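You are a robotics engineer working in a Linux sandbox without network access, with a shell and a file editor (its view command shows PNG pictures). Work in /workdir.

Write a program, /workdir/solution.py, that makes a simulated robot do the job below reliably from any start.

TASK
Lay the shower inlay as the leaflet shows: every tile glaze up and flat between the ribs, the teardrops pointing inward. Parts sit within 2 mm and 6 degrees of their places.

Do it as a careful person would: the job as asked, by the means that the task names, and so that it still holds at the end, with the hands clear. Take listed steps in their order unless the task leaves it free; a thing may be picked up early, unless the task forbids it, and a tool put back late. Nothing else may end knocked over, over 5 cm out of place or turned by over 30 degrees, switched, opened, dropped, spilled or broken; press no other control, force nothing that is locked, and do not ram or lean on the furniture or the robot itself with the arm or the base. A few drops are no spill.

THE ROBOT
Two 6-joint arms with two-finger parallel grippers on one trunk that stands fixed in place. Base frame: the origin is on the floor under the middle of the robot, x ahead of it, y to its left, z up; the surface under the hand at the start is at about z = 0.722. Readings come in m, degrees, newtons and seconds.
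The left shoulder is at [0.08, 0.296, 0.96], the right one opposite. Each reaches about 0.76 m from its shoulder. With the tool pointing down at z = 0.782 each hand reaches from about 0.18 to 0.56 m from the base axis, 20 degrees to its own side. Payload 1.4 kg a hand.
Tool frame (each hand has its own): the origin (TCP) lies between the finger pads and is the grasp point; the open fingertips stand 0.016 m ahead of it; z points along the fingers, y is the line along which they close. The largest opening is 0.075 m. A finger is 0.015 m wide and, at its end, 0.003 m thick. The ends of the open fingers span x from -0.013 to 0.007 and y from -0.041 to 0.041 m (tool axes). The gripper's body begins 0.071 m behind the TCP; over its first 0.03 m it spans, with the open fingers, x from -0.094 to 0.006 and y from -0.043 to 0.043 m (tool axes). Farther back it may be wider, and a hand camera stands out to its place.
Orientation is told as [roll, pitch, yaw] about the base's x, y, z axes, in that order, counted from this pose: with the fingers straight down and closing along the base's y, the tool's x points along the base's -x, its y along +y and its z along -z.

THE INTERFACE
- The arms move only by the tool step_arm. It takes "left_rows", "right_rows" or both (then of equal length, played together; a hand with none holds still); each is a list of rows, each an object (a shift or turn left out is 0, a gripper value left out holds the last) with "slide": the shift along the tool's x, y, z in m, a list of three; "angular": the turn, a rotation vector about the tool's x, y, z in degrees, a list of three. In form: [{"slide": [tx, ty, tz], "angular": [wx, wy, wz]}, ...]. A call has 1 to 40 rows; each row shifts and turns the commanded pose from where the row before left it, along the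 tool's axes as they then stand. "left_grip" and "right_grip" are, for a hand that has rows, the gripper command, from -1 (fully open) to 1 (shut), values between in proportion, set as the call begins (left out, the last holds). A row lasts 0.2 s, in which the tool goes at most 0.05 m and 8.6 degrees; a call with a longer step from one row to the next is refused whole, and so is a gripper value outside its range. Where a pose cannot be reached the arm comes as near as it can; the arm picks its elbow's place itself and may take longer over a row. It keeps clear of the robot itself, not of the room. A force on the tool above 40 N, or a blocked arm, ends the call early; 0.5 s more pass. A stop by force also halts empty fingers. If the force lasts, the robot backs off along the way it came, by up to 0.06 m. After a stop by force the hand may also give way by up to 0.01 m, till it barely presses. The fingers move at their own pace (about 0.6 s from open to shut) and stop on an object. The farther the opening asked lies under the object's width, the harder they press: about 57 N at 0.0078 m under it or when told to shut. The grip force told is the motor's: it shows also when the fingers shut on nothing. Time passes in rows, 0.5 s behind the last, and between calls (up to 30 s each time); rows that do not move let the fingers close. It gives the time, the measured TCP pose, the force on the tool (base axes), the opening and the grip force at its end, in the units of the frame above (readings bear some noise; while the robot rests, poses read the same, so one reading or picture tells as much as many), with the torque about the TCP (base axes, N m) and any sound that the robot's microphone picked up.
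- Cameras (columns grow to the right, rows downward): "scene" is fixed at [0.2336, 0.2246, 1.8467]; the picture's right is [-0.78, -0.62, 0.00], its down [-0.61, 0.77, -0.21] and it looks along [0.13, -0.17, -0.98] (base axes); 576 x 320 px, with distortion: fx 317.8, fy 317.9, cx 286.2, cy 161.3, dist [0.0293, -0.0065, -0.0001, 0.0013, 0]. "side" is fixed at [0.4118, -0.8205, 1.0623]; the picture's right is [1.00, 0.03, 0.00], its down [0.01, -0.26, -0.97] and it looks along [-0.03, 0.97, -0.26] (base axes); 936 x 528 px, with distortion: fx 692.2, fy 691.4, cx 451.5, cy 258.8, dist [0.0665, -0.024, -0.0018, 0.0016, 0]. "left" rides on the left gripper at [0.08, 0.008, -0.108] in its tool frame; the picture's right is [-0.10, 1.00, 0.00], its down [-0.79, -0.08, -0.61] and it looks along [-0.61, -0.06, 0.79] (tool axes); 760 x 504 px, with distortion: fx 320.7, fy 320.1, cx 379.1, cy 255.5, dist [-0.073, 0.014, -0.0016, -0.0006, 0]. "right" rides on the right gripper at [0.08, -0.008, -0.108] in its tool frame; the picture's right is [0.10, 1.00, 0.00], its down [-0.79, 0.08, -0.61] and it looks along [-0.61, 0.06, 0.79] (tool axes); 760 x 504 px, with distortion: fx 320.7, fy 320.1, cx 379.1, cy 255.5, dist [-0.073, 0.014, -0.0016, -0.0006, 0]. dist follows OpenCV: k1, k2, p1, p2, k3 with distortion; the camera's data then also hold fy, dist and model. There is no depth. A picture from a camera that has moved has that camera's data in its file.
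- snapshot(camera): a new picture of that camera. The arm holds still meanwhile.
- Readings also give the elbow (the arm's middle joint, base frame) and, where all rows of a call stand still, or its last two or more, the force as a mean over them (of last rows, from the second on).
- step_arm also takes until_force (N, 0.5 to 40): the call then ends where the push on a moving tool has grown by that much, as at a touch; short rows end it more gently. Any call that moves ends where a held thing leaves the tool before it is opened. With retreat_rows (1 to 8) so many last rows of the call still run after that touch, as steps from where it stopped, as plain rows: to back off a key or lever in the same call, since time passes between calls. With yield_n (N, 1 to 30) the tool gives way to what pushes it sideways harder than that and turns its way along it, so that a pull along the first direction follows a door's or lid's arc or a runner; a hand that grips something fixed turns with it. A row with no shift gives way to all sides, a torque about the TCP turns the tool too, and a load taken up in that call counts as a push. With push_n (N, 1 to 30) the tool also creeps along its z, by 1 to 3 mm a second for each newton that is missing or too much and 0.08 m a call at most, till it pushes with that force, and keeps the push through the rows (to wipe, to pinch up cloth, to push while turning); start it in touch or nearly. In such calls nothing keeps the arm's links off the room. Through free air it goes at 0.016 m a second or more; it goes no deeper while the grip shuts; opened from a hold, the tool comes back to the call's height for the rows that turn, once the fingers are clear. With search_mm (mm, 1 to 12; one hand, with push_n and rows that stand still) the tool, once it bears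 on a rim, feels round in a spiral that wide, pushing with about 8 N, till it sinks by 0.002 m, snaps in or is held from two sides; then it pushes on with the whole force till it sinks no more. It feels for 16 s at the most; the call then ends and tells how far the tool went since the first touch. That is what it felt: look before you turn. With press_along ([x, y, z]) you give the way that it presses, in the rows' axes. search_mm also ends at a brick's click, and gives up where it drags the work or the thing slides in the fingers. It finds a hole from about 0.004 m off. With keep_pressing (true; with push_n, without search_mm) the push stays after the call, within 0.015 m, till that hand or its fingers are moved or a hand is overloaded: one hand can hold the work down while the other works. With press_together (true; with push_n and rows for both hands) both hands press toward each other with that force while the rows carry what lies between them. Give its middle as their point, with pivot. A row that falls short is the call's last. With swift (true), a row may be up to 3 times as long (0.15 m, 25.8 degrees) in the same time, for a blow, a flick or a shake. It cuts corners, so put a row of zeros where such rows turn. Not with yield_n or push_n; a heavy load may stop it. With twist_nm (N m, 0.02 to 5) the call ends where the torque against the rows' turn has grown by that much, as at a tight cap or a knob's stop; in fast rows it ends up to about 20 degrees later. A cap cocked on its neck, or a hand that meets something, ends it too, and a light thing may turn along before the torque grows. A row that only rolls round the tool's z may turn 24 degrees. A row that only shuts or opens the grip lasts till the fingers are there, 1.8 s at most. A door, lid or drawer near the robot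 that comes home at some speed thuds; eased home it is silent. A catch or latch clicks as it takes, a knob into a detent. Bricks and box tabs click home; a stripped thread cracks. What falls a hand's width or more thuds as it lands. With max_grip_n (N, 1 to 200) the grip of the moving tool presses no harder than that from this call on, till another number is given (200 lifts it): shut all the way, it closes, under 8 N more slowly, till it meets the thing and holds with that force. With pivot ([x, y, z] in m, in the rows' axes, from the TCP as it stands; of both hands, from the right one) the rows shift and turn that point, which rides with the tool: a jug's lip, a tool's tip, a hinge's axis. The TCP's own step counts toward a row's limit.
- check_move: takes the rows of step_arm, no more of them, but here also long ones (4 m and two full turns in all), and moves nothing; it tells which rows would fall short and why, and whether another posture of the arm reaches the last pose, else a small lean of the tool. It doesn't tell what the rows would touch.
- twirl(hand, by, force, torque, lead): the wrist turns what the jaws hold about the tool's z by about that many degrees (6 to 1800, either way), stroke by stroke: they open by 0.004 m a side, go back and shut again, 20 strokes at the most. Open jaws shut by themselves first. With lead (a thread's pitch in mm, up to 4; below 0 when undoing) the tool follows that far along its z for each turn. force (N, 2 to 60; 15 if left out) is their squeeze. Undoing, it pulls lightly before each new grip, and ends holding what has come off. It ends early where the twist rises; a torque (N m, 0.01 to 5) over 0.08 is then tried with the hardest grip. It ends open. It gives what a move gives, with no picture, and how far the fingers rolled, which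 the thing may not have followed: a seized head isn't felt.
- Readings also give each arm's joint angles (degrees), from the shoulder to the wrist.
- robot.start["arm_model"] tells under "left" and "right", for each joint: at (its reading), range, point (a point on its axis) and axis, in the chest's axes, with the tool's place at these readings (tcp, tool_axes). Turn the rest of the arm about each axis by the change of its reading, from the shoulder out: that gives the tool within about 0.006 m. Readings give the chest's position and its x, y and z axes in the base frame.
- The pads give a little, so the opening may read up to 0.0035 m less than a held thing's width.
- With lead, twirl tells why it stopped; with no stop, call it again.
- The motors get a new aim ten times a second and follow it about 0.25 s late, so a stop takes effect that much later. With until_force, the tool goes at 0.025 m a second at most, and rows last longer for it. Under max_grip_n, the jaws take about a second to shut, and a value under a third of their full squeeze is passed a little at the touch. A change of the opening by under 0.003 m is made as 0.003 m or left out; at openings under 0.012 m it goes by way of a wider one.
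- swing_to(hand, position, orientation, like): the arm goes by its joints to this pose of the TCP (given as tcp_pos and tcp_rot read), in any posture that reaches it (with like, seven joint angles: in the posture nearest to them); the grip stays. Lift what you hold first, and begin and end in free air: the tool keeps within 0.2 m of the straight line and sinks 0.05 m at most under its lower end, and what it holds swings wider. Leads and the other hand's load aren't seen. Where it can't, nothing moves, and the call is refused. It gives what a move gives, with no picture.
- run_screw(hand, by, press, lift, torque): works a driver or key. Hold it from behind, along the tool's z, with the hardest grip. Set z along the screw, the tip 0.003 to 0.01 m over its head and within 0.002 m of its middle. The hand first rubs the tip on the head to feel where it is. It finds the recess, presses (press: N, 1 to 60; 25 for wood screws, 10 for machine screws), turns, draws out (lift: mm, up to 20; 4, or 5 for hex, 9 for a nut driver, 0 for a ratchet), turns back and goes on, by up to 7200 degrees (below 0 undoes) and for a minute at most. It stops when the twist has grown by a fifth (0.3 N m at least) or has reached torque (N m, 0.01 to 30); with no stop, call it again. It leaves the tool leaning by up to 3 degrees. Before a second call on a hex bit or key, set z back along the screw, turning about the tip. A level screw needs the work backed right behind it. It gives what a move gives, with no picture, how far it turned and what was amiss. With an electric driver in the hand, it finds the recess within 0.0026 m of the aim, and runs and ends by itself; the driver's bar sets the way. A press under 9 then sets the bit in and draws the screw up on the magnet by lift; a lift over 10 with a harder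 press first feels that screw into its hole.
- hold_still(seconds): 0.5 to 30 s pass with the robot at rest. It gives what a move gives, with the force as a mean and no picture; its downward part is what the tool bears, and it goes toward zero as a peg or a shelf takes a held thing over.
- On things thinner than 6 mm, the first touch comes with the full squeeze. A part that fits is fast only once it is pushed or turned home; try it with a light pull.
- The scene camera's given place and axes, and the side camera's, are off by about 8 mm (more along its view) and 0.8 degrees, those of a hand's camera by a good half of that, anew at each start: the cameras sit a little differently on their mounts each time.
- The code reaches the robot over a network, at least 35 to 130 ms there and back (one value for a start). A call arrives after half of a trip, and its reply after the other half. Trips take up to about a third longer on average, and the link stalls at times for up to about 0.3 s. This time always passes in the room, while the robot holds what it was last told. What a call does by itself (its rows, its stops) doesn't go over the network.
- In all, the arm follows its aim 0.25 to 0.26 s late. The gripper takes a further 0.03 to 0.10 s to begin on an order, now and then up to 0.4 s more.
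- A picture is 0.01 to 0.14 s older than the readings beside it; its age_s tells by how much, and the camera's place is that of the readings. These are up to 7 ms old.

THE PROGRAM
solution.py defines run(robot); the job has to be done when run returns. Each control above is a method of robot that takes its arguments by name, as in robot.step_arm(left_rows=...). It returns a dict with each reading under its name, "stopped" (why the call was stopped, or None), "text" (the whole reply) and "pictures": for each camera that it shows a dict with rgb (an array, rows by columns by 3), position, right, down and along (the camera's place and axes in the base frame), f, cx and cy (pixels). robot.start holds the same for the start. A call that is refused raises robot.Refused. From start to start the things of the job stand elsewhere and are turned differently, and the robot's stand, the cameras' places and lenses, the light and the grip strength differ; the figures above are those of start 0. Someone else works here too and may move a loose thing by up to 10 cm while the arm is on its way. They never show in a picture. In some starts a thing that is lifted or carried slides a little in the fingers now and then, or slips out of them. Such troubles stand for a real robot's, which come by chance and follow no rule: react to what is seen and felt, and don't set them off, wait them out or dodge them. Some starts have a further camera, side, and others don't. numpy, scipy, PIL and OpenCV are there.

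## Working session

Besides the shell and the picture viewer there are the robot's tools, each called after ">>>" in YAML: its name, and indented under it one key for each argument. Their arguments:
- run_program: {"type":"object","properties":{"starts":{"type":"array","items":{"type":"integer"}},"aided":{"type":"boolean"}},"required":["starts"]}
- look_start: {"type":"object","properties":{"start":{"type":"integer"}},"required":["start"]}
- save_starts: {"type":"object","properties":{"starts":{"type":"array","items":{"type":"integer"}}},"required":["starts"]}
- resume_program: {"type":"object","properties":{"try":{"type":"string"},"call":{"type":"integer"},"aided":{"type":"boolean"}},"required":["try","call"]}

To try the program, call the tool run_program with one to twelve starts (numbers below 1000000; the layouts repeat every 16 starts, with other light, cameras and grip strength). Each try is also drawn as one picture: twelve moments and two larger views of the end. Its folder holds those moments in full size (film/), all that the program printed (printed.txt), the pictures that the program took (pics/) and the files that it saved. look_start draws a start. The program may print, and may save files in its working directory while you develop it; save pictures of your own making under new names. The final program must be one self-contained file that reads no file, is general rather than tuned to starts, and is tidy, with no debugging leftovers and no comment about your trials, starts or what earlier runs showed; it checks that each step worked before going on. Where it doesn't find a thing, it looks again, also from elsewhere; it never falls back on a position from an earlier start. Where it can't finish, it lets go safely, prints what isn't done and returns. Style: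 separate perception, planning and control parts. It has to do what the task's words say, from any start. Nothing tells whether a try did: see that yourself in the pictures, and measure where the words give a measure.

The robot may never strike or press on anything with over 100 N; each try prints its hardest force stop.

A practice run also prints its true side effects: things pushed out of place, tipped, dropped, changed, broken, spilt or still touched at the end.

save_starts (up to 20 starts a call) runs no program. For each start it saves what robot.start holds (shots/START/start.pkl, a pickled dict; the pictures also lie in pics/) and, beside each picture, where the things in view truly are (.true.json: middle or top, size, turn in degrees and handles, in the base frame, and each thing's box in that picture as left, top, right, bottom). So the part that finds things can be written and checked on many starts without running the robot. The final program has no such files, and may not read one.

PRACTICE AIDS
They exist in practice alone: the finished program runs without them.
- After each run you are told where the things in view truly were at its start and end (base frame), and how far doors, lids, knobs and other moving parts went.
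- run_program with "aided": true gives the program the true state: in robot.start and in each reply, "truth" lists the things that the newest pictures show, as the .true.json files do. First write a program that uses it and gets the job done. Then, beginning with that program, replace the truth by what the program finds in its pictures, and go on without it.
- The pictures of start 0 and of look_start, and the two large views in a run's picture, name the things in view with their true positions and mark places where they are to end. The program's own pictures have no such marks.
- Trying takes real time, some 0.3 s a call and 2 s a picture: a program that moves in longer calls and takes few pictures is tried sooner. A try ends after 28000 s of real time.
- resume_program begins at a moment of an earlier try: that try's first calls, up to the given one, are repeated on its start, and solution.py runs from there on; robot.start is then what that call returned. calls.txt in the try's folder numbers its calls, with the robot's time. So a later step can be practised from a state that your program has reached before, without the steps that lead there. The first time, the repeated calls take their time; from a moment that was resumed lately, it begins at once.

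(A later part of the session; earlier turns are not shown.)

>>> run_program:
  starts: [6,8,13,15,1,70,56,63,79,127,109,102]

```text
start 6: the program ran to its end; ended at 356 s after 170 calls; force stops 0; side effects: none; picture: runs/032_start6/film.png
truly, at the start (base frame, m): teardrop tile middle [0.413, -0.135, 0.727], turned 167.0 degrees; white octagon tile middle [0.621, -0.064, 0.727], turned -86.0 degrees; white octagon tile middle [0.501, 0.435, 0.727], turned -98.0 degrees; teardrop tile middle [0.397, 0.332, 0.727], turned -53.0 degrees; white octagon tile middle [0.395, -0.043, 0.727], turned -100.0 degrees; red octagon tile middle [0.569, -0.155, 0.727], turned -100.0 degrees; red octagon tile middle [0.396, 0.417, 0.727], turned -79.0 degrees; white octagon tile middle [0.518, -0.062, 0.727], turned -106.0 degrees; teardrop tile middle [0.581, 0.345, 0.727], turned -172.0 degrees; white octagon tile middle [0.498, 0.307, 0.727], turned -94.0 degrees; white octagon tile middle [0.669, 0.38, 0.727], turned -80.0 degrees; teardrop tile middle [0.491, -0.165, 0.727], turned -96.0 degrees; black dot tile middle [0.512, -0.226, 0.727], turned -79.0 degrees; yellow dot tile middle [0.416, 0.481, 0.727], turned -89.0 degrees; black dot tile middle [0.371, -0.232, 0.727], turned -120.0 degrees; black dot tile middle [0.585, 0.531, 0.727], turned -81.0 degrees
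truly, at the end (base frame, m): teardrop tile middle [0.413, -0.135, 0.727], turned 167.0 degrees; white octagon tile middle [0.621, -0.064, 0.727], turned -86.0 degrees; white octagon tile middle [0.501, 0.435, 0.727], turned -98.0 degrees; teardrop tile middle [0.397, 0.332, 0.727], turned -53.0 degrees; white octagon tile middle [0.395, -0.043, 0.727], turned -100.0 degrees; red octagon tile middle [0.569, -0.155, 0.727], turned -100.0 degrees; red octagon tile middle [0.396, 0.417, 0.727], turned -79.0 degrees; white octagon tile middle [0.518, -0.062, 0.727], turned -106.0 degrees; teardrop tile middle [0.581, 0.345, 0.727], turned -172.0 degrees; white octagon tile middle [0.498, 0.307, 0.727], turned -94.0 degrees; white octagon tile middle [0.669, 0.38, 0.727], turned -80.0 degrees; teardrop tile middle [0.491, -0.165, 0.727], turned -96.0 degrees; black dot tile middle [0.512, -0.226, 0.727], turned -79.0 degrees; yellow dot tile middle [0.416, 0.481, 0.727], turned -89.0 degrees; black dot tile middle [0.371, -0.232, 0.727], turned -120.0 degrees; black dot tile middle [0.585, 0.531, 0.727], turned -81.0 degrees
['seated', 'seated']

start 8: the program ran to its end; ended at 310 s after 152 calls; force stops 0; side effects: none; picture: runs/032_start8/film.png
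truly, at the start (base frame, m): teardrop tile middle [0.412, -0.213, 0.727], turned 6.0 degrees; white octagon tile middle [0.613, -0.099, 0.727], turned -92.0 degrees; white octagon tile middle [0.496, 0.368, 0.727], turned -78.0 degrees; teardrop tile middle [0.367, 0.28, 0.727], turned 102.0 degrees; white octagon tile middle [0.369, -0.09, 0.727], turned -81.0 degrees; red octagon tile middle [0.58, -0.184, 0.727], turned -80.0 degrees; red octagon tile middle [0.359, 0.386, 0.727], turned -100.0 degrees; white octagon tile middle [0.475, -0.076, 0.727], turned -86.0 degrees; teardrop tile middle [0.578, 0.268, 0.727], turned -152.0 degrees; white octagon tile middle [0.472, 0.281, 0.727], turned -98.0 degrees; white octagon tile middle [0.582, 0.377, 0.727], turned -121.0 degrees; teardrop tile middle [0.5, -0.194, 0.727], turned -96.0 degrees; black dot tile middle [0.531, -0.27, 0.727], turned 170.0 degrees; yellow dot tile middle [0.54, 0.497, 0.727], turned -104.0 degrees; black dot tile middle [0.35, -0.19, 0.727], turned -56.0 degrees; black dot tile middle [0.452, 0.459, 0.727], turned -131.0 degrees
truly, at the end (base frame, m): teardrop tile middle [0.412, -0.213, 0.727], turned 6.0 degrees; white octagon tile middle [0.613, -0.099, 0.727], turned -92.0 degrees; white octagon tile middle [0.496, 0.368, 0.727], turned -78.0 degrees; teardrop tile middle [0.367, 0.28, 0.727], turned 102.0 degrees; white octagon tile middle [0.369, -0.09, 0.727], turned -81.0 degrees; red octagon tile middle [0.58, -0.184, 0.727], turned -80.0 degrees; red octagon tile middle [0.359, 0.386, 0.727], turned -100.0 degrees; white octagon tile middle [0.475, -0.076, 0.727], turned -86.0 degrees; teardrop tile middle [0.578, 0.268, 0.727], turned -152.0 degrees; white octagon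 tile middle [0.472, 0.281, 0.727], turned -98.0 degrees; white octagon tile middle [0.582, 0.377, 0.727], turned -121.0 degrees; teardrop tile middle [0.5, -0.194, 0.727], turned -96.0 degrees; black dot tile middle [0.531, -0.27, 0.727], turned 170.0 degrees; yellow dot tile middle [0.54, 0.497, 0.727], turned -104.0 degrees; black dot tile middle [0.35, -0.19, 0.727], turned -56.0 degrees; black dot tile middle [0.452, 0.459, 0.727], turned -131.0 degrees
['seated', 'seated']

start 13: the program ran to its end; ended at 434 s after 240 calls; force stops 0; side effects: none; picture: runs/032_start13/film.png
truly, at the start (base frame, m): teardrop tile middle [0.403, -0.315, 0.727], turned -166.0 degrees; white octagon tile middle [0.604, -0.211, 0.727], turned -85.0 degrees; white octagon tile middle [0.492, 0.261, 0.727], turned -92.0 degrees; teardrop tile middle [0.38, 0.166, 0.727], turned -79.0 degrees; white octagon tile middle [0.364, -0.175, 0.727], turned -87.0 degrees; red octagon tile middle [0.59, -0.326, 0.727], turned -88.0 degrees; red octagon tile middle [0.366, 0.292, 0.727], turned -172.0 degrees; white octagon tile middle [0.513, -0.218, 0.727], turned -71.0 degrees; teardrop tile middle [0.597, 0.156, 0.727], turned 171.0 degrees; white octagon tile middle [0.513, 0.16, 0.727], turned -85.0 degrees; white octagon tile middle [0.583, 0.265, 0.727], turned -132.0 degrees; teardrop tile middle [0.506, -0.305, 0.727], turned -151.0 degrees; black dot tile middle [0.47, -0.38, 0.727], turned -96.0 degrees; yellow dot tile middle [0.427, 0.299, 0.727], turned -64.0 degrees; black dot tile middle [0.365, -0.409, 0.727], turned -175.0 degrees; black dot tile middle [0.48, 0.364, 0.727], turned -133.0 degrees
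truly, at the end (base frame, m): teardrop tile middle [0.403, -0.315, 0.727], turned -166.0 degrees; white octagon tile middle [0.604, -0.211, 0.727], turned -85.0 degrees; white octagon tile middle [0.492, 0.261, 0.727], turned -92.0 degrees; teardrop tile middle [0.38, 0.166, 0.727], turned -79.0 degrees; white octagon tile middle [0.364, -0.175, 0.727], turned -87.0 degrees; red octagon tile middle [0.59, -0.326, 0.727], turned -88.0 degrees; red octagon tile middle [0.366, 0.292, 0.727], turned -172.0 degrees; white octagon tile middle [0.513, -0.218, 0.727], turned -71.0 degrees; teardrop tile middle [0.597, 0.156, 0.727], turned 171.0 degrees; white octagon tile middle [0.513, 0.16, 0.727], turned -85.0 degrees; white octagon tile middle [0.583, 0.265, 0.727], turned -132.0 degrees; teardrop tile middle [0.506, -0.305, 0.727], turned -151.0 degrees; black dot tile middle [0.47, -0.38, 0.727], turned -96.0 degrees; yellow dot tile middle [0.427, 0.299, 0.727], turned -64.0 degrees; black dot tile middle [0.365, -0.409, 0.727], turned -175.0 degrees; black dot tile middle [0.48, 0.364, 0.727], turned -133.0 degrees
['seated', 'seated']

start 15: the program ran to its end; ended at 327 s after 172 calls; force stops 0; side effects: none; picture: runs/032_start15/film.png
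truly, at the start (base frame, m): teardrop tile middle [0.413, -0.258, 0.727], turned 180.0 degrees; white octagon tile middle [0.578, -0.155, 0.727], turned -91.0 degrees; white octagon tile middle [0.479, 0.32, 0.727], turned -174.0 degrees; teardrop tile middle [0.399, 0.208, 0.727], turned 98.0 degrees; white octagon tile middle [0.388, -0.151, 0.727], turned 17.0 degrees; red octagon tile middle [0.64, -0.246, 0.727], turned -169.0 degrees; red octagon tile middle [0.403, 0.301, 0.727], turned -92.0 degrees; white octagon tile middle [0.475, -0.138, 0.727], turned -72.0 degrees; teardrop tile middle [0.696, 0.11, 0.727], turned -144.0 degrees; white octagon tile middle [0.583, 0.217, 0.727], turned -122.0 degrees; white octagon tile middle [0.589, 0.323, 0.727], turned -97.0 degrees; teardrop tile middle [0.498, -0.246, 0.727], turned -103.0 degrees; black dot tile middle [0.521, -0.342, 0.727], turned -87.0 degrees; yellow dot tile middle [0.381, 0.364, 0.727], turned 104.0 degrees; black dot tile middle [0.395, -0.37, 0.727], turned -83.0 degrees; black dot tile middle [0.545, 0.407, 0.727], turned -23.0 degrees
truly, at the end (base frame, m): teardrop tile middle [0.413, -0.258, 0.727], turned 180.0 degrees; white octagon tile middle [0.578, -0.155, 0.727], turned -91.0 degrees; white octagon tile middle [0.479, 0.32, 0.727], turned -174.0 degrees; teardrop tile middle [0.399, 0.208, 0.727], turned 98.0 degrees; white octagon tile middle [0.388, -0.151, 0.727], turned 17.0 degrees; red octagon tile middle [0.64, -0.246, 0.727], turned -169.0 degrees; red octagon tile middle [0.403, 0.301, 0.727], turned -92.0 degrees; white octagon tile middle [0.475, -0.138, 0.727], turned -72.0 degrees; teardrop tile middle [0.696, 0.11, 0.727], turned -144.0 degrees; white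 octagon tile middle [0.583, 0.217, 0.727], turned -122.0 degrees; white octagon tile middle [0.589, 0.323, 0.727], turned -97.0 degrees; teardrop tile middle [0.498, -0.246, 0.727], turned -103.0 degrees; black dot tile middle [0.521, -0.342, 0.727], turned -87.0 degrees; yellow dot tile middle [0.381, 0.364, 0.727], turned 104.0 degrees; black dot tile middle [0.395, -0.37, 0.727], turned -83.0 degrees; black dot tile middle [0.545, 0.407, 0.727], turned -23.0 degrees
['seated', 'seated']

start 1: the program ran to its end; ended at 398 s after 206 calls; force stops 0; side effects: none; picture: runs/032_start1/film.png
truly, at the start (base frame, m): teardrop tile middle [0.414, -0.259, 0.727], turned 109.0 degrees; white octagon tile middle [0.609, -0.152, 0.727], turned -60.0 degrees; white octagon tile middle [0.501, 0.331, 0.727], turned -73.0 degrees; teardrop tile middle [0.405, 0.226, 0.727], turned -140.0 degrees; white octagon tile middle [0.402, -0.158, 0.727], turned -93.0 degrees; red octagon tile middle [0.597, -0.256, 0.727], turned -101.0 degrees; red octagon tile middle [0.39, 0.34, 0.727], turned -101.0 degrees; white octagon tile middle [0.508, -0.146, 0.727], turned -93.0 degrees; teardrop tile middle [0.586, 0.239, 0.727], turned -176.0 degrees; white octagon tile middle [0.505, 0.253, 0.727], turned -93.0 degrees; white octagon tile middle [0.587, 0.323, 0.727], turned -110.0 degrees; teardrop tile middle [0.496, -0.229, 0.727], turned -95.0 degrees; black dot tile middle [0.488, -0.35, 0.727], turned -67.0 degrees; yellow dot tile middle [0.524, 0.421, 0.727], turned -96.0 degrees; black dot tile middle [0.366, -0.339, 0.727], turned 157.0 degrees; black dot tile middle [0.568, 0.395, 0.727], turned -124.0 degrees
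truly, at the end (base frame, m): teardrop tile middle [0.414, -0.259, 0.727], turned 109.0 degrees; white octagon tile middle [0.609, -0.152, 0.727], turned -60.0 degrees; white octagon tile middle [0.501, 0.331, 0.727], turned -73.0 degrees; teardrop tile middle [0.405, 0.226, 0.727], turned -140.0 degrees; white octagon tile middle [0.402, -0.158, 0.727], turned -93.0 degrees; red octagon tile middle [0.597, -0.256, 0.727], turned -101.0 degrees; red octagon tile middle [0.39, 0.34, 0.727], turned -101.0 degrees; white octagon tile middle [0.508, -0.146, 0.727], turned -93.0 degrees; teardrop tile middle [0.586, 0.239, 0.727], turned -176.0 degrees; white octagon tile middle [0.505, 0.253, 0.727], turned -93.0 degrees; white octagon tile middle [0.587, 0.323, 0.727], turned -110.0 degrees; teardrop tile middle [0.496, -0.229, 0.727], turned -95.0 degrees; black dot tile middle [0.488, -0.35, 0.727], turned -67.0 degrees; yellow dot tile middle [0.524, 0.421, 0.727], turned -96.0 degrees; black dot tile middle [0.366, -0.339, 0.727], turned 157.0 degrees; black dot tile middle [0.568, 0.395, 0.727], turned -124.0 degrees
['seated', 'seated']

start 70: the program ran to its end; ended at 331 s after 164 calls; force stops 0; side effects: none; picture: runs/032_start70/film.png
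truly, at the start (base frame, m): teardrop tile middle [0.413, -0.135, 0.727], turned 167.0 degrees; white octagon tile middle [0.621, -0.064, 0.727], turned -86.0 degrees; white octagon tile middle [0.501, 0.435, 0.727], turned -98.0 degrees; teardrop tile middle [0.397, 0.332, 0.727], turned -53.0 degrees; white octagon tile middle [0.395, -0.043, 0.727], turned -100.0 degrees; red octagon tile middle [0.569, -0.155, 0.727], turned -100.0 degrees; red octagon tile middle [0.396, 0.417, 0.727], turned -79.0 degrees; white octagon tile middle [0.518, -0.062, 0.727], turned -106.0 degrees; teardrop tile middle [0.581, 0.345, 0.727], turned -172.0 degrees; white octagon tile middle [0.498, 0.307, 0.727], turned -94.0 degrees; white octagon tile middle [0.669, 0.38, 0.727], turned -80.0 degrees; teardrop tile middle [0.491, -0.165, 0.727], turned -96.0 degrees; black dot tile middle [0.512, -0.226, 0.727], turned -79.0 degrees; yellow dot tile middle [0.416, 0.481, 0.727], turned -89.0 degrees; black dot tile middle [0.371, -0.232, 0.727], turned -120.0 degrees; black dot tile middle [0.585, 0.531, 0.727], turned -81.0 degrees
truly, at the end (base frame, m): teardrop tile middle [0.413, -0.135, 0.727], turned 167.0 degrees; white octagon tile middle [0.621, -0.064, 0.727], turned -86.0 degrees; white octagon tile middle [0.501, 0.435, 0.727], turned -98.0 degrees; teardrop tile middle [0.397, 0.332, 0.727], turned -53.0 degrees; white octagon tile middle [0.395, -0.043, 0.727], turned -100.0 degrees; red octagon tile middle [0.569, -0.155, 0.727], turned -100.0 degrees; red octagon tile middle [0.396, 0.417, 0.727], turned -79.0 degrees; white octagon tile middle [0.518, -0.062, 0.727], turned -106.0 degrees; teardrop tile middle [0.581, 0.345, 0.727], turned -172.0 degrees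; white octagon tile middle [0.498, 0.307, 0.727], turned -94.0 degrees; white octagon tile middle [0.669, 0.38, 0.727], turned -80.0 degrees; teardrop tile middle [0.491, -0.165, 0.727], turned -96.0 degrees; black dot tile middle [0.512, -0.226, 0.727], turned -79.0 degrees; yellow dot tile middle [0.416, 0.481, 0.727], turned -89.0 degrees; black dot tile middle [0.371, -0.232, 0.727], turned -120.0 degrees; black dot tile middle [0.585, 0.531, 0.727], turned -81.0 degrees
['seated', 'seated']

start 56: the program ran to its end; ended at 370 s after 181 calls; force stops 0; side effects: none; picture: runs/032_start56/film.png
truly, at the start (base frame, m): teardrop tile middle [0.412, -0.213, 0.727], turned 6.0 degrees; white octagon tile middle [0.613, -0.099, 0.727], turned -92.0 degrees; white octagon tile middle [0.496, 0.368, 0.727], turned -78.0 degrees; teardrop tile middle [0.367, 0.28, 0.727], turned 102.0 degrees; white octagon tile middle [0.369, -0.09, 0.727], turned -81.0 degrees; red octagon tile middle [0.58, -0.184, 0.727], turned -80.0 degrees; red octagon tile middle [0.359, 0.386, 0.727], turned -100.0 degrees; white octagon tile middle [0.475, -0.076, 0.727], turned -86.0 degrees; teardrop tile middle [0.578, 0.268, 0.727], turned -152.0 degrees; white octagon tile middle [0.472, 0.281, 0.727], turned -98.0 degrees; white octagon tile middle [0.582, 0.377, 0.727], turned -121.0 degrees; teardrop tile middle [0.5, -0.194, 0.727], turned -96.0 degrees; black dot tile middle [0.531, -0.27, 0.727], turned 170.0 degrees; yellow dot tile middle [0.54, 0.497, 0.727], turned -104.0 degrees; black dot tile middle [0.35, -0.19, 0.727], turned -56.0 degrees; black dot tile middle [0.452, 0.459, 0.727], turned -131.0 degrees
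truly, at the end (base frame, m): teardrop tile middle [0.412, -0.213, 0.727], turned 6.0 degrees; white octagon tile middle [0.613, -0.099, 0.727], turned -92.0 degrees; white octagon tile middle [0.496, 0.368, 0.727], turned -78.0 degrees; teardrop tile middle [0.367, 0.28, 0.727], turned 102.0 degrees; white octagon tile middle [0.369, -0.09, 0.727], turned -81.0 degrees; red octagon tile middle [0.58, -0.184, 0.727], turned -80.0 degrees; red octagon tile middle [0.359, 0.386, 0.727], turned -100.0 degrees; white octagon tile middle [0.475, -0.076, 0.727], turned -86.0 degrees; teardrop tile middle [0.578, 0.268, 0.727], turned -152.0 degrees; white octagon tile middle [0.472, 0.281, 0.727], turned -98.0 degrees; white octagon tile middle [0.582, 0.377, 0.727], turned -121.0 degrees; teardrop tile middle [0.5, -0.194, 0.727], turned -96.0 degrees; black dot tile middle [0.531, -0.27, 0.727], turned 170.0 degrees; yellow dot tile middle [0.54, 0.497, 0.727], turned -104.0 degrees; black dot tile middle [0.35, -0.19, 0.727], turned -56.0 degrees; black dot tile middle [0.452, 0.459, 0.727], turned -131.0 degrees
['seated', 'seated']

start 63: the program ran to its end; ended at 294 s after 136 calls; force stops 0; side effects: none; picture: runs/032_start63/film.png
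truly, at the start (base frame, m): teardrop tile middle [0.413, -0.258, 0.727], turned 180.0 degrees; white octagon tile middle [0.578, -0.155, 0.727], turned -91.0 degrees; white octagon tile middle [0.479, 0.32, 0.727], turned -174.0 degrees; teardrop tile middle [0.399, 0.208, 0.727], turned 98.0 degrees; white octagon tile middle [0.388, -0.151, 0.727], turned 17.0 degrees; red octagon tile middle [0.64, -0.246, 0.727], turned -169.0 degrees; red octagon tile middle [0.403, 0.301, 0.727], turned -92.0 degrees; white octagon tile middle [0.475, -0.138, 0.727], turned -72.0 degrees; teardrop tile middle [0.696, 0.11, 0.727], turned -144.0 degrees; white octagon tile middle [0.583, 0.217, 0.727], turned -122.0 degrees; white octagon tile middle [0.589, 0.323, 0.727], turned -97.0 degrees; teardrop tile middle [0.498, -0.246, 0.727], turned -103.0 degrees; black dot tile middle [0.521, -0.342, 0.727], turned -87.0 degrees; yellow dot tile middle [0.381, 0.364, 0.727], turned 104.0 degrees; black dot tile middle [0.395, -0.37, 0.727], turned -83.0 degrees; black dot tile middle [0.545, 0.407, 0.727], turned -23.0 degrees
truly, at the end (base frame, m): teardrop tile middle [0.413, -0.258, 0.727], turned 180.0 degrees; white octagon tile middle [0.565, -0.127, 0.727], turned -90.0 degrees; white octagon tile middle [0.479, 0.32, 0.727], turned -174.0 degrees; teardrop tile middle [0.399, 0.208, 0.727], turned 98.0 degrees; white octagon tile middle [0.388, -0.151, 0.727], turned 17.0 degrees; red octagon tile middle [0.64, -0.246, 0.727], turned -169.0 degrees; red octagon tile middle [0.403, 0.301, 0.727], turned -92.0 degrees; white octagon tile middle [0.475, -0.138, 0.727], turned -72.0 degrees; teardrop tile middle [0.696, 0.11, 0.727], turned -144.0 degrees; white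 octagon tile middle [0.583, 0.217, 0.727], turned -122.0 degrees; white octagon tile middle [0.589, 0.323, 0.727], turned -97.0 degrees; teardrop tile middle [0.498, -0.246, 0.727], turned -103.0 degrees; black dot tile middle [0.521, -0.342, 0.727], turned -87.0 degrees; yellow dot tile middle [0.381, 0.364, 0.727], turned 104.0 degrees; black dot tile middle [0.395, -0.37, 0.727], turned -83.0 degrees; black dot tile middle [0.545, 0.407, 0.727], turned -23.0 degrees
['seated', 'seated']

start 79: the program ran to its end; ended at 281 s after 138 calls; force stops 0; side effects: none; picture: runs/032_start79/film.png
truly, at the start (base frame, m): teardrop tile middle [0.413, -0.258, 0.727], turned 180.0 degrees; white octagon tile middle [0.578, -0.155, 0.727], turned -91.0 degrees; white octagon tile middle [0.479, 0.32, 0.727], turned -174.0 degrees; teardrop tile middle [0.399, 0.208, 0.727], turned 98.0 degrees; white octagon tile middle [0.388, -0.151, 0.727], turned 17.0 degrees; red octagon tile middle [0.64, -0.246, 0.727], turned -169.0 degrees; red octagon tile middle [0.403, 0.301, 0.727], turned -92.0 degrees; white octagon tile middle [0.475, -0.138, 0.727], turned -72.0 degrees; teardrop tile middle [0.696, 0.11, 0.727], turned -144.0 degrees; white octagon tile middle [0.583, 0.217, 0.727], turned -122.0 degrees; white octagon tile middle [0.589, 0.323, 0.727], turned -97.0 degrees; teardrop tile middle [0.498, -0.246, 0.727], turned -103.0 degrees; black dot tile middle [0.521, -0.342, 0.727], turned -87.0 degrees; yellow dot tile middle [0.381, 0.364, 0.727], turned 104.0 degrees; black dot tile middle [0.395, -0.37, 0.727], turned -83.0 degrees; black dot tile middle [0.545, 0.407, 0.727], turned -23.0 degrees
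truly, at the end (base frame, m): teardrop tile middle [0.413, -0.258, 0.727], turned 180.0 degrees; white octagon tile middle [0.578, -0.155, 0.727], turned -91.0 degrees; white octagon tile middle [0.479, 0.32, 0.727], turned -174.0 degrees; teardrop tile middle [0.399, 0.208, 0.727], turned 98.0 degrees; white octagon tile middle [0.388, -0.151, 0.727], turned 17.0 degrees; red octagon tile middle [0.64, -0.246, 0.727], turned -169.0 degrees; red octagon tile middle [0.403, 0.301, 0.727], turned -92.0 degrees; white octagon tile middle [0.475, -0.138, 0.727], turned -72.0 degrees; teardrop tile middle [0.696, 0.11, 0.727], turned -144.0 degrees; white octagon tile middle [0.583, 0.217, 0.727], turned -122.0 degrees; white octagon tile middle [0.589, 0.323, 0.727], turned -97.0 degrees; teardrop tile middle [0.498, -0.246, 0.727], turned -103.0 degrees; black dot tile middle [0.521, -0.342, 0.727], turned -87.0 degrees; yellow dot tile middle [0.381, 0.364, 0.727], turned 104.0 degrees; black dot tile middle [0.395, -0.37, 0.727], turned -83.0 degrees; black dot tile middle [0.545, 0.407, 0.727], turned -23.0 degrees
['seated', 'seated']

start 127: the program ran to its end; ended at 330 s after 157 calls; force stops 0; side effects: none; picture: runs/032_start127/film.png
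truly, at the start (base frame, m): teardrop tile middle [0.413, -0.258, 0.727], turned 180.0 degrees; white octagon tile middle [0.578, -0.155, 0.727], turned -91.0 degrees; white octagon tile middle [0.479, 0.32, 0.727], turned -174.0 degrees; teardrop tile middle [0.399, 0.208, 0.727], turned 98.0 degrees; white octagon tile middle [0.388, -0.151, 0.727], turned 17.0 degrees; red octagon tile middle [0.64, -0.246, 0.727], turned -169.0 degrees; red octagon tile middle [0.403, 0.301, 0.727], turned -92.0 degrees; white octagon tile middle [0.475, -0.138, 0.727], turned -72.0 degrees; teardrop tile middle [0.696, 0.11, 0.727], turned -144.0 degrees; white octagon tile middle [0.583, 0.217, 0.727], turned -122.0 degrees; white octagon tile middle [0.589, 0.323, 0.727], turned -97.0 degrees; teardrop tile middle [0.498, -0.246, 0.727], turned -103.0 degrees; black dot tile middle [0.521, -0.342, 0.727], turned -87.0 degrees; yellow dot tile middle [0.381, 0.364, 0.727], turned 104.0 degrees; black dot tile middle [0.395, -0.37, 0.727], turned -83.0 degrees; black dot tile middle [0.545, 0.407, 0.727], turned -23.0 degrees
truly, at the end (base frame, m): teardrop tile middle [0.413, -0.258, 0.727], turned 180.0 degrees; white octagon tile middle [0.578, -0.155, 0.727], turned -91.0 degrees; white octagon tile middle [0.479, 0.32, 0.727], turned -174.0 degrees; teardrop tile middle [0.399, 0.208, 0.727], turned 98.0 degrees; white octagon tile middle [0.388, -0.151, 0.727], turned 17.0 degrees; red octagon tile middle [0.64, -0.246, 0.727], turned -169.0 degrees; red octagon tile middle [0.403, 0.301, 0.727], turned -92.0 degrees; white octagon tile middle [0.475, -0.138, 0.727], turned -72.0 degrees; teardrop tile middle [0.696, 0.11, 0.727], turned -144.0 degrees; white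 octagon tile middle [0.583, 0.217, 0.727], turned -122.0 degrees; white octagon tile middle [0.589, 0.323, 0.727], turned -97.0 degrees; teardrop tile middle [0.498, -0.246, 0.727], turned -103.0 degrees; black dot tile middle [0.521, -0.342, 0.727], turned -87.0 degrees; yellow dot tile middle [0.381, 0.364, 0.727], turned 104.0 degrees; black dot tile middle [0.395, -0.37, 0.727], turned -83.0 degrees; black dot tile middle [0.545, 0.407, 0.727], turned -23.0 degrees
['seated', 'seated']

start 109: the program ran to its end; ended at 485 s after 274 calls; force stops 0; side effects: none; picture: runs/032_start109/film.png
truly, at the start (base frame, m): teardrop tile middle [0.403, -0.315, 0.727], turned -166.0 degrees; white octagon tile middle [0.604, -0.211, 0.727], turned -85.0 degrees; white octagon tile middle [0.492, 0.261, 0.727], turned -92.0 degrees; teardrop tile middle [0.38, 0.166, 0.727], turned -79.0 degrees; white octagon tile middle [0.364, -0.175, 0.727], turned -87.0 degrees; red octagon tile middle [0.59, -0.326, 0.727], turned -88.0 degrees; red octagon tile middle [0.366, 0.292, 0.727], turned -172.0 degrees; white octagon tile middle [0.513, -0.218, 0.727], turned -71.0 degrees; teardrop tile middle [0.597, 0.156, 0.727], turned 171.0 degrees; white octagon tile middle [0.513, 0.16, 0.727], turned -85.0 degrees; white octagon tile middle [0.583, 0.265, 0.727], turned -132.0 degrees; teardrop tile middle [0.506, -0.305, 0.727], turned -151.0 degrees; black dot tile middle [0.47, -0.38, 0.727], turned -96.0 degrees; yellow dot tile middle [0.427, 0.299, 0.727], turned -64.0 degrees; black dot tile middle [0.365, -0.409, 0.727], turned -175.0 degrees; black dot tile middle [0.48, 0.364, 0.727], turned -133.0 degrees
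truly, at the end (base frame, m): teardrop tile middle [0.403, -0.315, 0.727], turned -166.0 degrees; white octagon tile middle [0.604, -0.211, 0.727], turned -85.0 degrees; white octagon tile middle [0.492, 0.261, 0.727], turned -92.0 degrees; teardrop tile middle [0.38, 0.166, 0.727], turned -79.0 degrees; white octagon tile middle [0.364, -0.175, 0.727], turned -87.0 degrees; red octagon tile middle [0.59, -0.326, 0.727], turned -88.0 degrees; red octagon tile middle [0.366, 0.292, 0.727], turned -172.0 degrees; white octagon tile middle [0.513, -0.218, 0.727], turned -71.0 degrees; teardrop tile middle [0.597, 0.156, 0.727], turned 171.0 degrees; white octagon tile middle [0.513, 0.16, 0.727], turned -85.0 degrees; white octagon tile middle [0.583, 0.265, 0.727], turned -132.0 degrees; teardrop tile middle [0.506, -0.305, 0.727], turned -151.0 degrees; black dot tile middle [0.47, -0.38, 0.727], turned -96.0 degrees; yellow dot tile middle [0.427, 0.299, 0.727], turned -64.0 degrees; black dot tile middle [0.365, -0.409, 0.727], turned -175.0 degrees; black dot tile middle [0.48, 0.364, 0.727], turned -133.0 degrees
['seated', 'seated']

start 102: the program ran to its end; ended at 339 s after 158 calls; force stops 0; side effects: none; picture: runs/032_start102/film.png
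truly, at the start (base frame, m): teardrop tile middle [0.413, -0.135, 0.727], turned 167.0 degrees; white octagon tile middle [0.621, -0.064, 0.727], turned -86.0 degrees; white octagon tile middle [0.501, 0.435, 0.727], turned -98.0 degrees; teardrop tile middle [0.397, 0.332, 0.727], turned -53.0 degrees; white octagon tile middle [0.395, -0.043, 0.727], turned -100.0 degrees; red octagon tile middle [0.569, -0.155, 0.727], turned -100.0 degrees; red octagon tile middle [0.396, 0.417, 0.727], turned -79.0 degrees; white octagon tile middle [0.518, -0.062, 0.727], turned -106.0 degrees; teardrop tile middle [0.581, 0.345, 0.727], turned -172.0 degrees; white octagon tile middle [0.498, 0.307, 0.727], turned -94.0 degrees; white octagon tile middle [0.669, 0.38, 0.727], turned -80.0 degrees; teardrop tile middle [0.491, -0.165, 0.727], turned -96.0 degrees; black dot tile middle [0.512, -0.226, 0.727], turned -79.0 degrees; yellow dot tile middle [0.416, 0.481, 0.727], turned -89.0 degrees; black dot tile middle [0.371, -0.232, 0.727], turned -120.0 degrees; black dot tile middle [0.585, 0.531, 0.727], turned -81.0 degrees
truly, at the end (base frame, m): teardrop tile middle [0.413, -0.135, 0.727], turned 167.0 degrees; white octagon tile middle [0.621, -0.064, 0.727], turned -86.0 degrees; white octagon tile middle [0.501, 0.435, 0.727], turned -98.0 degrees; teardrop tile middle [0.397, 0.332, 0.727], turned -53.0 degrees; white octagon tile middle [0.395, -0.043, 0.727], turned -100.0 degrees; red octagon tile middle [0.569, -0.155, 0.727], turned -100.0 degrees; red octagon tile middle [0.396, 0.417, 0.727], turned -79.0 degrees; white octagon tile middle [0.518, -0.062, 0.727], turned -106.0 degrees; teardrop tile middle [0.581, 0.345, 0.727], turned -172.0 degrees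; white octagon tile middle [0.498, 0.307, 0.727], turned -94.0 degrees; white octagon tile middle [0.669, 0.38, 0.727], turned -80.0 degrees; teardrop tile middle [0.491, -0.165, 0.727], turned -96.0 degrees; black dot tile middle [0.512, -0.226, 0.727], turned -79.0 degrees; yellow dot tile middle [0.416, 0.481, 0.727], turned -89.0 degrees; black dot tile middle [0.371, -0.232, 0.727], turned -120.0 degrees; black dot tile middle [0.585, 0.531, 0.727], turned -81.0 degrees
['seated', 'seated']
```

```bash
cd /workdir && ls && ls runs | tail -30 && wc -l src/*.py
```

```text
a1.py
a2.py
a3.py
a4.py
a5.py
a6.py
a7.py
a8.py
an_perch.py
an_perch2.py
b1.py
b2.py
b3.py
b4.py
b5.py
base.py
build.py
c1.py
c2.py
c3.py
c4.py
c5.py
c6.py
callof.py
core.py
core_old.py
d1.py
d2.py
d3.py
d4.py
d5.py
d6.py
d7.py
d8.py
dev_a.py
dev_b.py
dev_c.py
dev_common.py
dev_d.py
dev_e.py
dev_f.py
dev_g.py
dev_h.py
dev_i.py
dev_perch.py
dev_s.py
dev_strips.py
dev_survey.py
e1.py
e100.py
e101.py
e102.py
e103.py
e104.py
e105.py
e106.py
e107.py
e2.py
ed.py
ends.py
ev.py
f1.py
f2.py
f3.py
f4.py
f5.py
f6.py
f7.py
fin.py
fitlib.py
g1.py
g2.py
g3.py
g4.py
geo.py
h1.py
h2.py
h3.py
h4.py
kin.py
pics
plot.py
runs
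shots
show.py
sl.py
solution.py
src
src_012
src_018
src_020
src_021
src_022
src_026
src_027
src_029
src_030
st_aside.py
st_e2.py
st_elbow.py
st_empty.py
st_f2.py
st_f3.py
st_f4.py
st_f5.py
st_fallen.py
st_lean.py
st_perch.py
st_short.py
st_tint.py
start0
stub.py
t1.py
t10.py
t11.py
t2.py
t3.py
t3b.py
t4.py
t5.py
t6.py
t7.py
t8.py
t9.py
tmp
u1.py
u10.py
u2.py
u3.py
u4.py
u5.py
u6.py
u7.py
u8.py
u9.py
v1.py
v2.py
v3.py
v4.py
w1.py
w2.py
w3.py
w4.py
w5.py
w6.py
w7.py
w8.py
w9.py
x1.py
y1.py
y2.py
y3.py
y4.py
y5.py
z1.py
z2.py
z3.py
z4.py
z5.py
030_start114
030_start115
030_start116
030_start117
030_start118
030_start119
030_start120
030_start121
030_start127
030_start79
031_start0
031_start10
031_start12
031_start2
031_start3
031_start4
031_start8
031_start9
032_start1
032_start102
032_start109
032_start127
032_start13
032_start15
032_start56
032_start6
032_start63
032_start70
032_start79
032_start8
    63 src/00_head.py
   114 src/10_geometry.py
   168 src/20_models.py
   330 src/30_vision.py
   235 src/40_detect.py
   220 src/42_strays.py
   336 src/45_world.py
   168 src/50_kinematics.py
   102 src/60_paths.py
   465 src/65_plans.py
   119 src/70_hand.py
   170 src/80_skills.py
   197 src/90_job.py
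  2687 total
```

```bash
cd /workdir && cat st_elbow.py | head -60; cat ev.py; cat dev_perch.py
```

```text
import glob,re,sys
import numpy as np
rows=[]
for d in sorted(glob.glob('runs/02[4-9]_*')+glob.glob('runs/03*_*')):
    try: lines=open(d+'/log.txt').read().split('\n')
    except: continue
    cur=None;e=None;tray=None;att=None
    for l in lines:
        m=re.match(r'  #(\d+) (\w).* e(\d+)',l)
        if m: e=int(m[3]);n=int(m[1]);continue
        if l.startswith('TRAY '): tray=l.split()[1:4]
        if l.startswith('PLAN'):
            cur=None
            if l.startswith('PLAN take green') and 'in the tray' in l:
                g=re.search(r'grasp \[\s*([-\d.]+)\s+([-\d.]+)\s+([-\d.]+)\s*\] \[\s*([-\d.]+)',l)
                cur=dict(run=d[5:],hand=l.split()[3][0],lean=float(g[2]),off=float(g[4]),slot=re.search(r'at \((-?\d+)',l)[1],tray=tray);att=None
        elif cur is not None:
            m=re.match(r'  steer (\w+) z ([\d.]+) err (.*)',l)
            if m:
                z=float(m[2])
                if z>12.5:
                    att=dict(cur,e=e,roll=round(np.degrees(np.arcsin((z-13)/7.1))/4)*4,res='?',n=n,k=0);rows.append(att)
                if att: att['k']+=1;att['last']=re.sub(r'\s+',' ',m[3])
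            if att and l.startswith('TROUBLE'): att['res']='fail%d'%att['k'] if 'place' in l else l[8:30];att=None
            if att and l.startswith('CHECK'): att['res']='ok' if ' filled' in l else 'NO';cur=None
rows.sort(key=lambda r:(r['roll'],r['e']))
if __name__=='__main__':
  for r in rows:
    if r['res']!='ok': print(r['run'],r['n'],r['hand'],r['tray'],r['lean'],r['off'],'roll',r['roll'],'e',r['e'],r['res'],r['last'])
  for roll in (0,4,8,12,16):
    print(roll,' '.join(f"{r['e']}{'' if r['res']=='ok' else '!'}" for r in rows if r['roll']==roll and r['e']<50))
import sys,re
run=sys.argv[1];lo,hi=(int(sys.argv[2]),int(sys.argv[3])) if len(sys.argv)>3 else (0,9999)
n=0;last=None;rep=0;out=[]
for l in open(f'runs/{run}/log.txt'):
    m=re.match(r'  #(\d+)',l)
    if m: n=int(m[1]);continue
    if not lo<=n<=hi or l.startswith(('    adj','  steer True','  took','LOOSE','MOUNT','EMPTY')): continue
    l=re.sub(r'\s+',' ',l.strip());l=re.sub(r'(\d+\.\d)\d+',r'\1',l) if not l.startswith('CHECK') else l
    l=l.replace(' mm in the tray','').replace(' tile at','').replace('[ ','[').replace('TROUBLE','!').replace('PLAN ','')
    l=re.sub(r' [\d.]+s t (\d+)\.\d',r' t\1',l)
    key=l[:22]
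    if key==last and not l.startswith(('take','drag','CHECK')): rep+=1;continue
    if rep: out[-1]+=f' x{rep+1}'
    last,rep=key,0;out.append(f'{n} {l[:150]}')
print('\n'.join(out))
RNG=np.random.default_rng(int(time.time()*1000)%2**31)
TRUTH=[[]]
def _picture(self):
    r=self.robot.snapshot(camera=self.side);t=r.get('truth')
    TRUTH[0]=(t.get('things',[]) if isinstance(t,dict) else t) or []
    return r['pictures'][self.side]
Hand._picture=_picture
_descent=descent
def descent(hand,plan,world):
    st=_descent(hand,plan,world);s=plan.slot
    if s and hand.load.shape!='strip' and s.failures==0:
        if not hasattr(s,'off'):
            a=RNG.uniform(0,2*np.pi);dot=hand.load.shape=='dot'
            r=RNG.uniform(1.2,2.4)*MM*(dot or RNG.random()<.2)
            s.off=flat(r*np.cos(a),r*np.sin(a),0,RNG.uniform(-5,5)*DEG*(r>0)*(1 if dot else .3));P('OFF',r/MM)
        for x in st: x.pose=x.pose@s.off
    return st
def truth_at(place):
    c=[t for t in TRUTH[0] if norm(np.array(t['centre'][:2])-place[:2,3])<.02]
    return (c[0]['centre'][2],c[0]['tilt'],c[0]['yaw']) if c else None
_w2=Seating.weigh
def weigh2(self,view):
    _w2(self,view);self.truth=truth_at(self.place) or getattr(self,'truth',None)
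    self.hist=getattr(self,'hist',[])+[np.array(self.misfits)]
Seating.weigh=weigh2
_j2=World.judge
JUDGED=[]
def judge2(self,slot,S):
    n=slot.nudges;_j2(self,slot,S);P('TRUE',self.slots.index(slot),slot.kind,n,slot.state,f'{S.lead():+.2f}',len(S.hist),S.truth)
    JUDGED.append(dict(k=self.slots.index(slot),kind=slot.kind,nudges=n,state=slot.state,hist=S.hist,truth=S.truth,turns=S.turns,scores=S.scores,n=len(LOG)))
World.judge=judge2
_save=save
def save(robot):
    _save(robot);pickle.dump(JUDGED,open('judged.pkl','wb'))
```

```bash
cd /workdir && python st_elbow.py | grep -E '^032|^[0-9]+ '; python ev.py 032_start13; echo; python ev.py 032_start109
```

```text
032_start56 49 l ['0.5059', '0.0679', '-1.96'] 5.0 -64.3 roll 8 e 31 fail4 [1.4 2.12 5.2 ] [ 0.51 1.29 -0.25]
032_start1 43 l ['0.5003', '0.0533', '-2.26'] 15.0 92.4 roll 12 e 29 fail3 [ 6.5 -3.03 -0.13] [-0. -0.2 0.45]
032_start1 47 l ['0.5003', '0.0533', '-2.26'] 15.0 92.4 roll 12 e 29 fail3 [ 7.68 -3.45 0.93] [0.19 0.28 0.21]
032_start1 51 l ['0.5003', '0.0533', '-2.26'] 15.0 92.4 roll 12 e 30 fail3 [ 6.39 -4.73 0.11] [ 0.1 -0.3 -0.03]
032_start13 66 l ['0.4874', '0.0034', '0.42'] 15.0 -77.4 roll 16 e 26 fail4 [2.67 2.23 4.43] [0.19 0.8 0.06]
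032_start109 78 l ['0.4877', '0.0025', '0.32'] 15.0 -77.4 roll 16 e 29 fail3 [3.21 1.78 0.48] [ 0.61 0.51 -0.08]
032_start13 52 l ['0.4874', '0.0034', '0.42'] 15.0 -77.4 roll 16 e 29 fail4 [2. 2.19 4.78] [0.26 0.46 0.07]
032_start13 58 l ['0.4874', '0.0034', '0.42'] 15.0 -77.4 roll 16 e 29 fail4 [0.12 2.03 4.86] [ 0.42 -0.32 0.5 ]
032_start109 61 l ['0.4877', '0.0025', '0.32'] 15.0 -77.4 roll 16 e 30 fail4 [0.33 1.67 4.64] [ 0.32 -0.04 0.34]
032_start109 69 l ['0.4877', '0.0025', '0.32'] 15.0 -77.4 roll 16 e 30 fail4 [0.29 1.66 4.89] [ 0.35 -0.21 -0.1 ]
0 29 35 36 36 36 37 37 38 39 39 40 41 42 42 43 43 44 44 46 46 46 47 47 47 48 49 49
4 30 30! 30 30 32 34 34
8 9! 18! 20! 21! 22! 24 24 25 25 25 26 27 30 31 31! 31 32! 32 32! 32 33
12 24 25! 26! 26 26! 26 27! 27! 27! 27! 27 27 27 28! 28! 28 28 28 28! 28! 28! 29! 29! 29! 29! 29! 29 29 30! 30! 35
16 24 26! 29 29! 29! 29! 29 30 30! 30! 30! 30! 31! 31 32! 38! 38! 39! 39! 40!
14 TRAY 0.4 0.0 0.4 missing set() looks 15
14 drag green right 11.9 [729.5 -27.1 722. ] [95.9 -0. 0. ] spot [-55.0 -11.6 18.2] att [-87.2 -0. 55. ] way [-77.9 -45. ] None t144
20 take green right 6.1 [671.8 -68.4 722. ] [80.8 -0. 0. ] grasp [-0. 35. -15.] [-89.9 -0.5 7.5] 27.2 [497.4 -446.5] t175
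29 take green right 0.8 [503. -446.9 722. ] [0.1 -0. 0. ] grasp [-0. -5. 0.] [-51.3 0. 9.5] 27.2 green (-94, 0) t220
40 CHECK green (-94, 0) 1 filled 39 2 seated +0.07/0.32 +0.37/1.68 [1. 0.98] [-0.05 -0.01]
40 drag green left 12.0 [653.8 160.9 722. ] [85.6 -0. 0. ] spot [54.8 -12.4 17.3] att [-97.9 10. 30. ] way [-34.6 20. ] None t141
44 take green left 8.3 [624.8 175.4 722. ] [-83.1 -0. 0. ] grasp [-0. 15. 15.] [-77.4 0.5 7.5] 27.2 green (94, 0) t294
56 steer False z 3.2 err [2. 2.1 4.7] [0.2 0.4 0.0]
56 ! the tile did not come to its place
63 steer False z 3.2 err [0.1 2.0 4.8] [0.4 -0.3 0.5 ]
63 ! the tile did not come to its place
69 steer False z 3.2 err [2.6 2.2 4.4] [0.1 0.8 0.0]
69 ! the tile did not come to its place
72 take green left 7.4 [588.2 333.7 722. ] [0.5 -0. 0. ] grasp [-0. 15. 0.] [-77.4 0. 9.5] 27.2 green (94, 0) t388
84 CHECK green (94, 0) 0 filled 84 1 seated +0.30/1.13 [1.] [0.04]
85 END cpu 49 looks 86

14 TRAY 0.4 0.0 0.3 missing set() looks 15
14 drag green right 11.9 [730.2 -27.3 722. ] [95.8 -0. 0. ] spot [-55.0 -11.6 18.2] att [-87.2 -0. 55. ] way [-77.9 -45. ] None t126
19 drag green right 11.1 [725.3 -29.8 722. ] [-85.9 -0. 0. ] spot [55.0 11.9 18.0] att [-87.3 -0. 48. ] way [-77.9 -45. ] None t174
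25 drag green right 10.5 [703.0 -37.0 722. ] [84.1 -0. 0. ] spot [0.8 -11.7 18.0] att [111.8 -0. -48. ] way [-51.9 -30. ] None t202
29 take green right 5.0 [647.0 -50.9 722. ] [-97.0 -0. 0. ] grasp [180. 25. -15.] [91.1 0.5 7.5] 27.2 [497.6 -447.4] t232
35 take green right 0.8 [498.4 -446.4 722. ] [0.0 -0. 0. ] grasp [-0. -5. 0.] [-51.3 0. 9.5] 27.2 green (-94, 0) t267
50 CHECK green (-94, 0) 1 filled 49 2 seated +0.09/0.45 +0.48/1.81 [0.95 0.99] [0.09 -0.05]
50 drag green left 11.9 [653.3 159.6 722. ] [85.3 -0. 0. ] spot [54.8 -12.4 17.3] att [-98.0 0. 30. ] way [-34.6 20. ] None t150
54 take green left 8.3 [624.7 173.9 722. ] [-84.5 -0. 0. ] grasp [-0. 15. 15.] [-77.4 0.5 7.5] 27.2 green (94, 0) t342
67 steer False z 3.2 err [0.3 1.6 4.6] [0.3 -0.0 0.3]
67 ! the tile did not come to its place
73 steer False z 3.2 err [0.2 1.6 4.8] [0.3 -0.2 -0.1 ]
73 ! the tile did not come to its place
84 steer False z 5.0 err [3.2 1.7 0.4] [0.6 0.5 -0.0]
84 ! the tile did not come to its place
88 take green left 7.4 [587.3 331.0 722. ] [-0.6 -0. 0. ] grasp [-0. 15. 0.] [-77.4 0. 9.5] 27.2 green (94, 0) t443
98 CHECK green (94, 0) 0 filled 98 1 seated +0.26/0.99 [0.97] [-0.06]
99 END cpu 55 looks 100
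```

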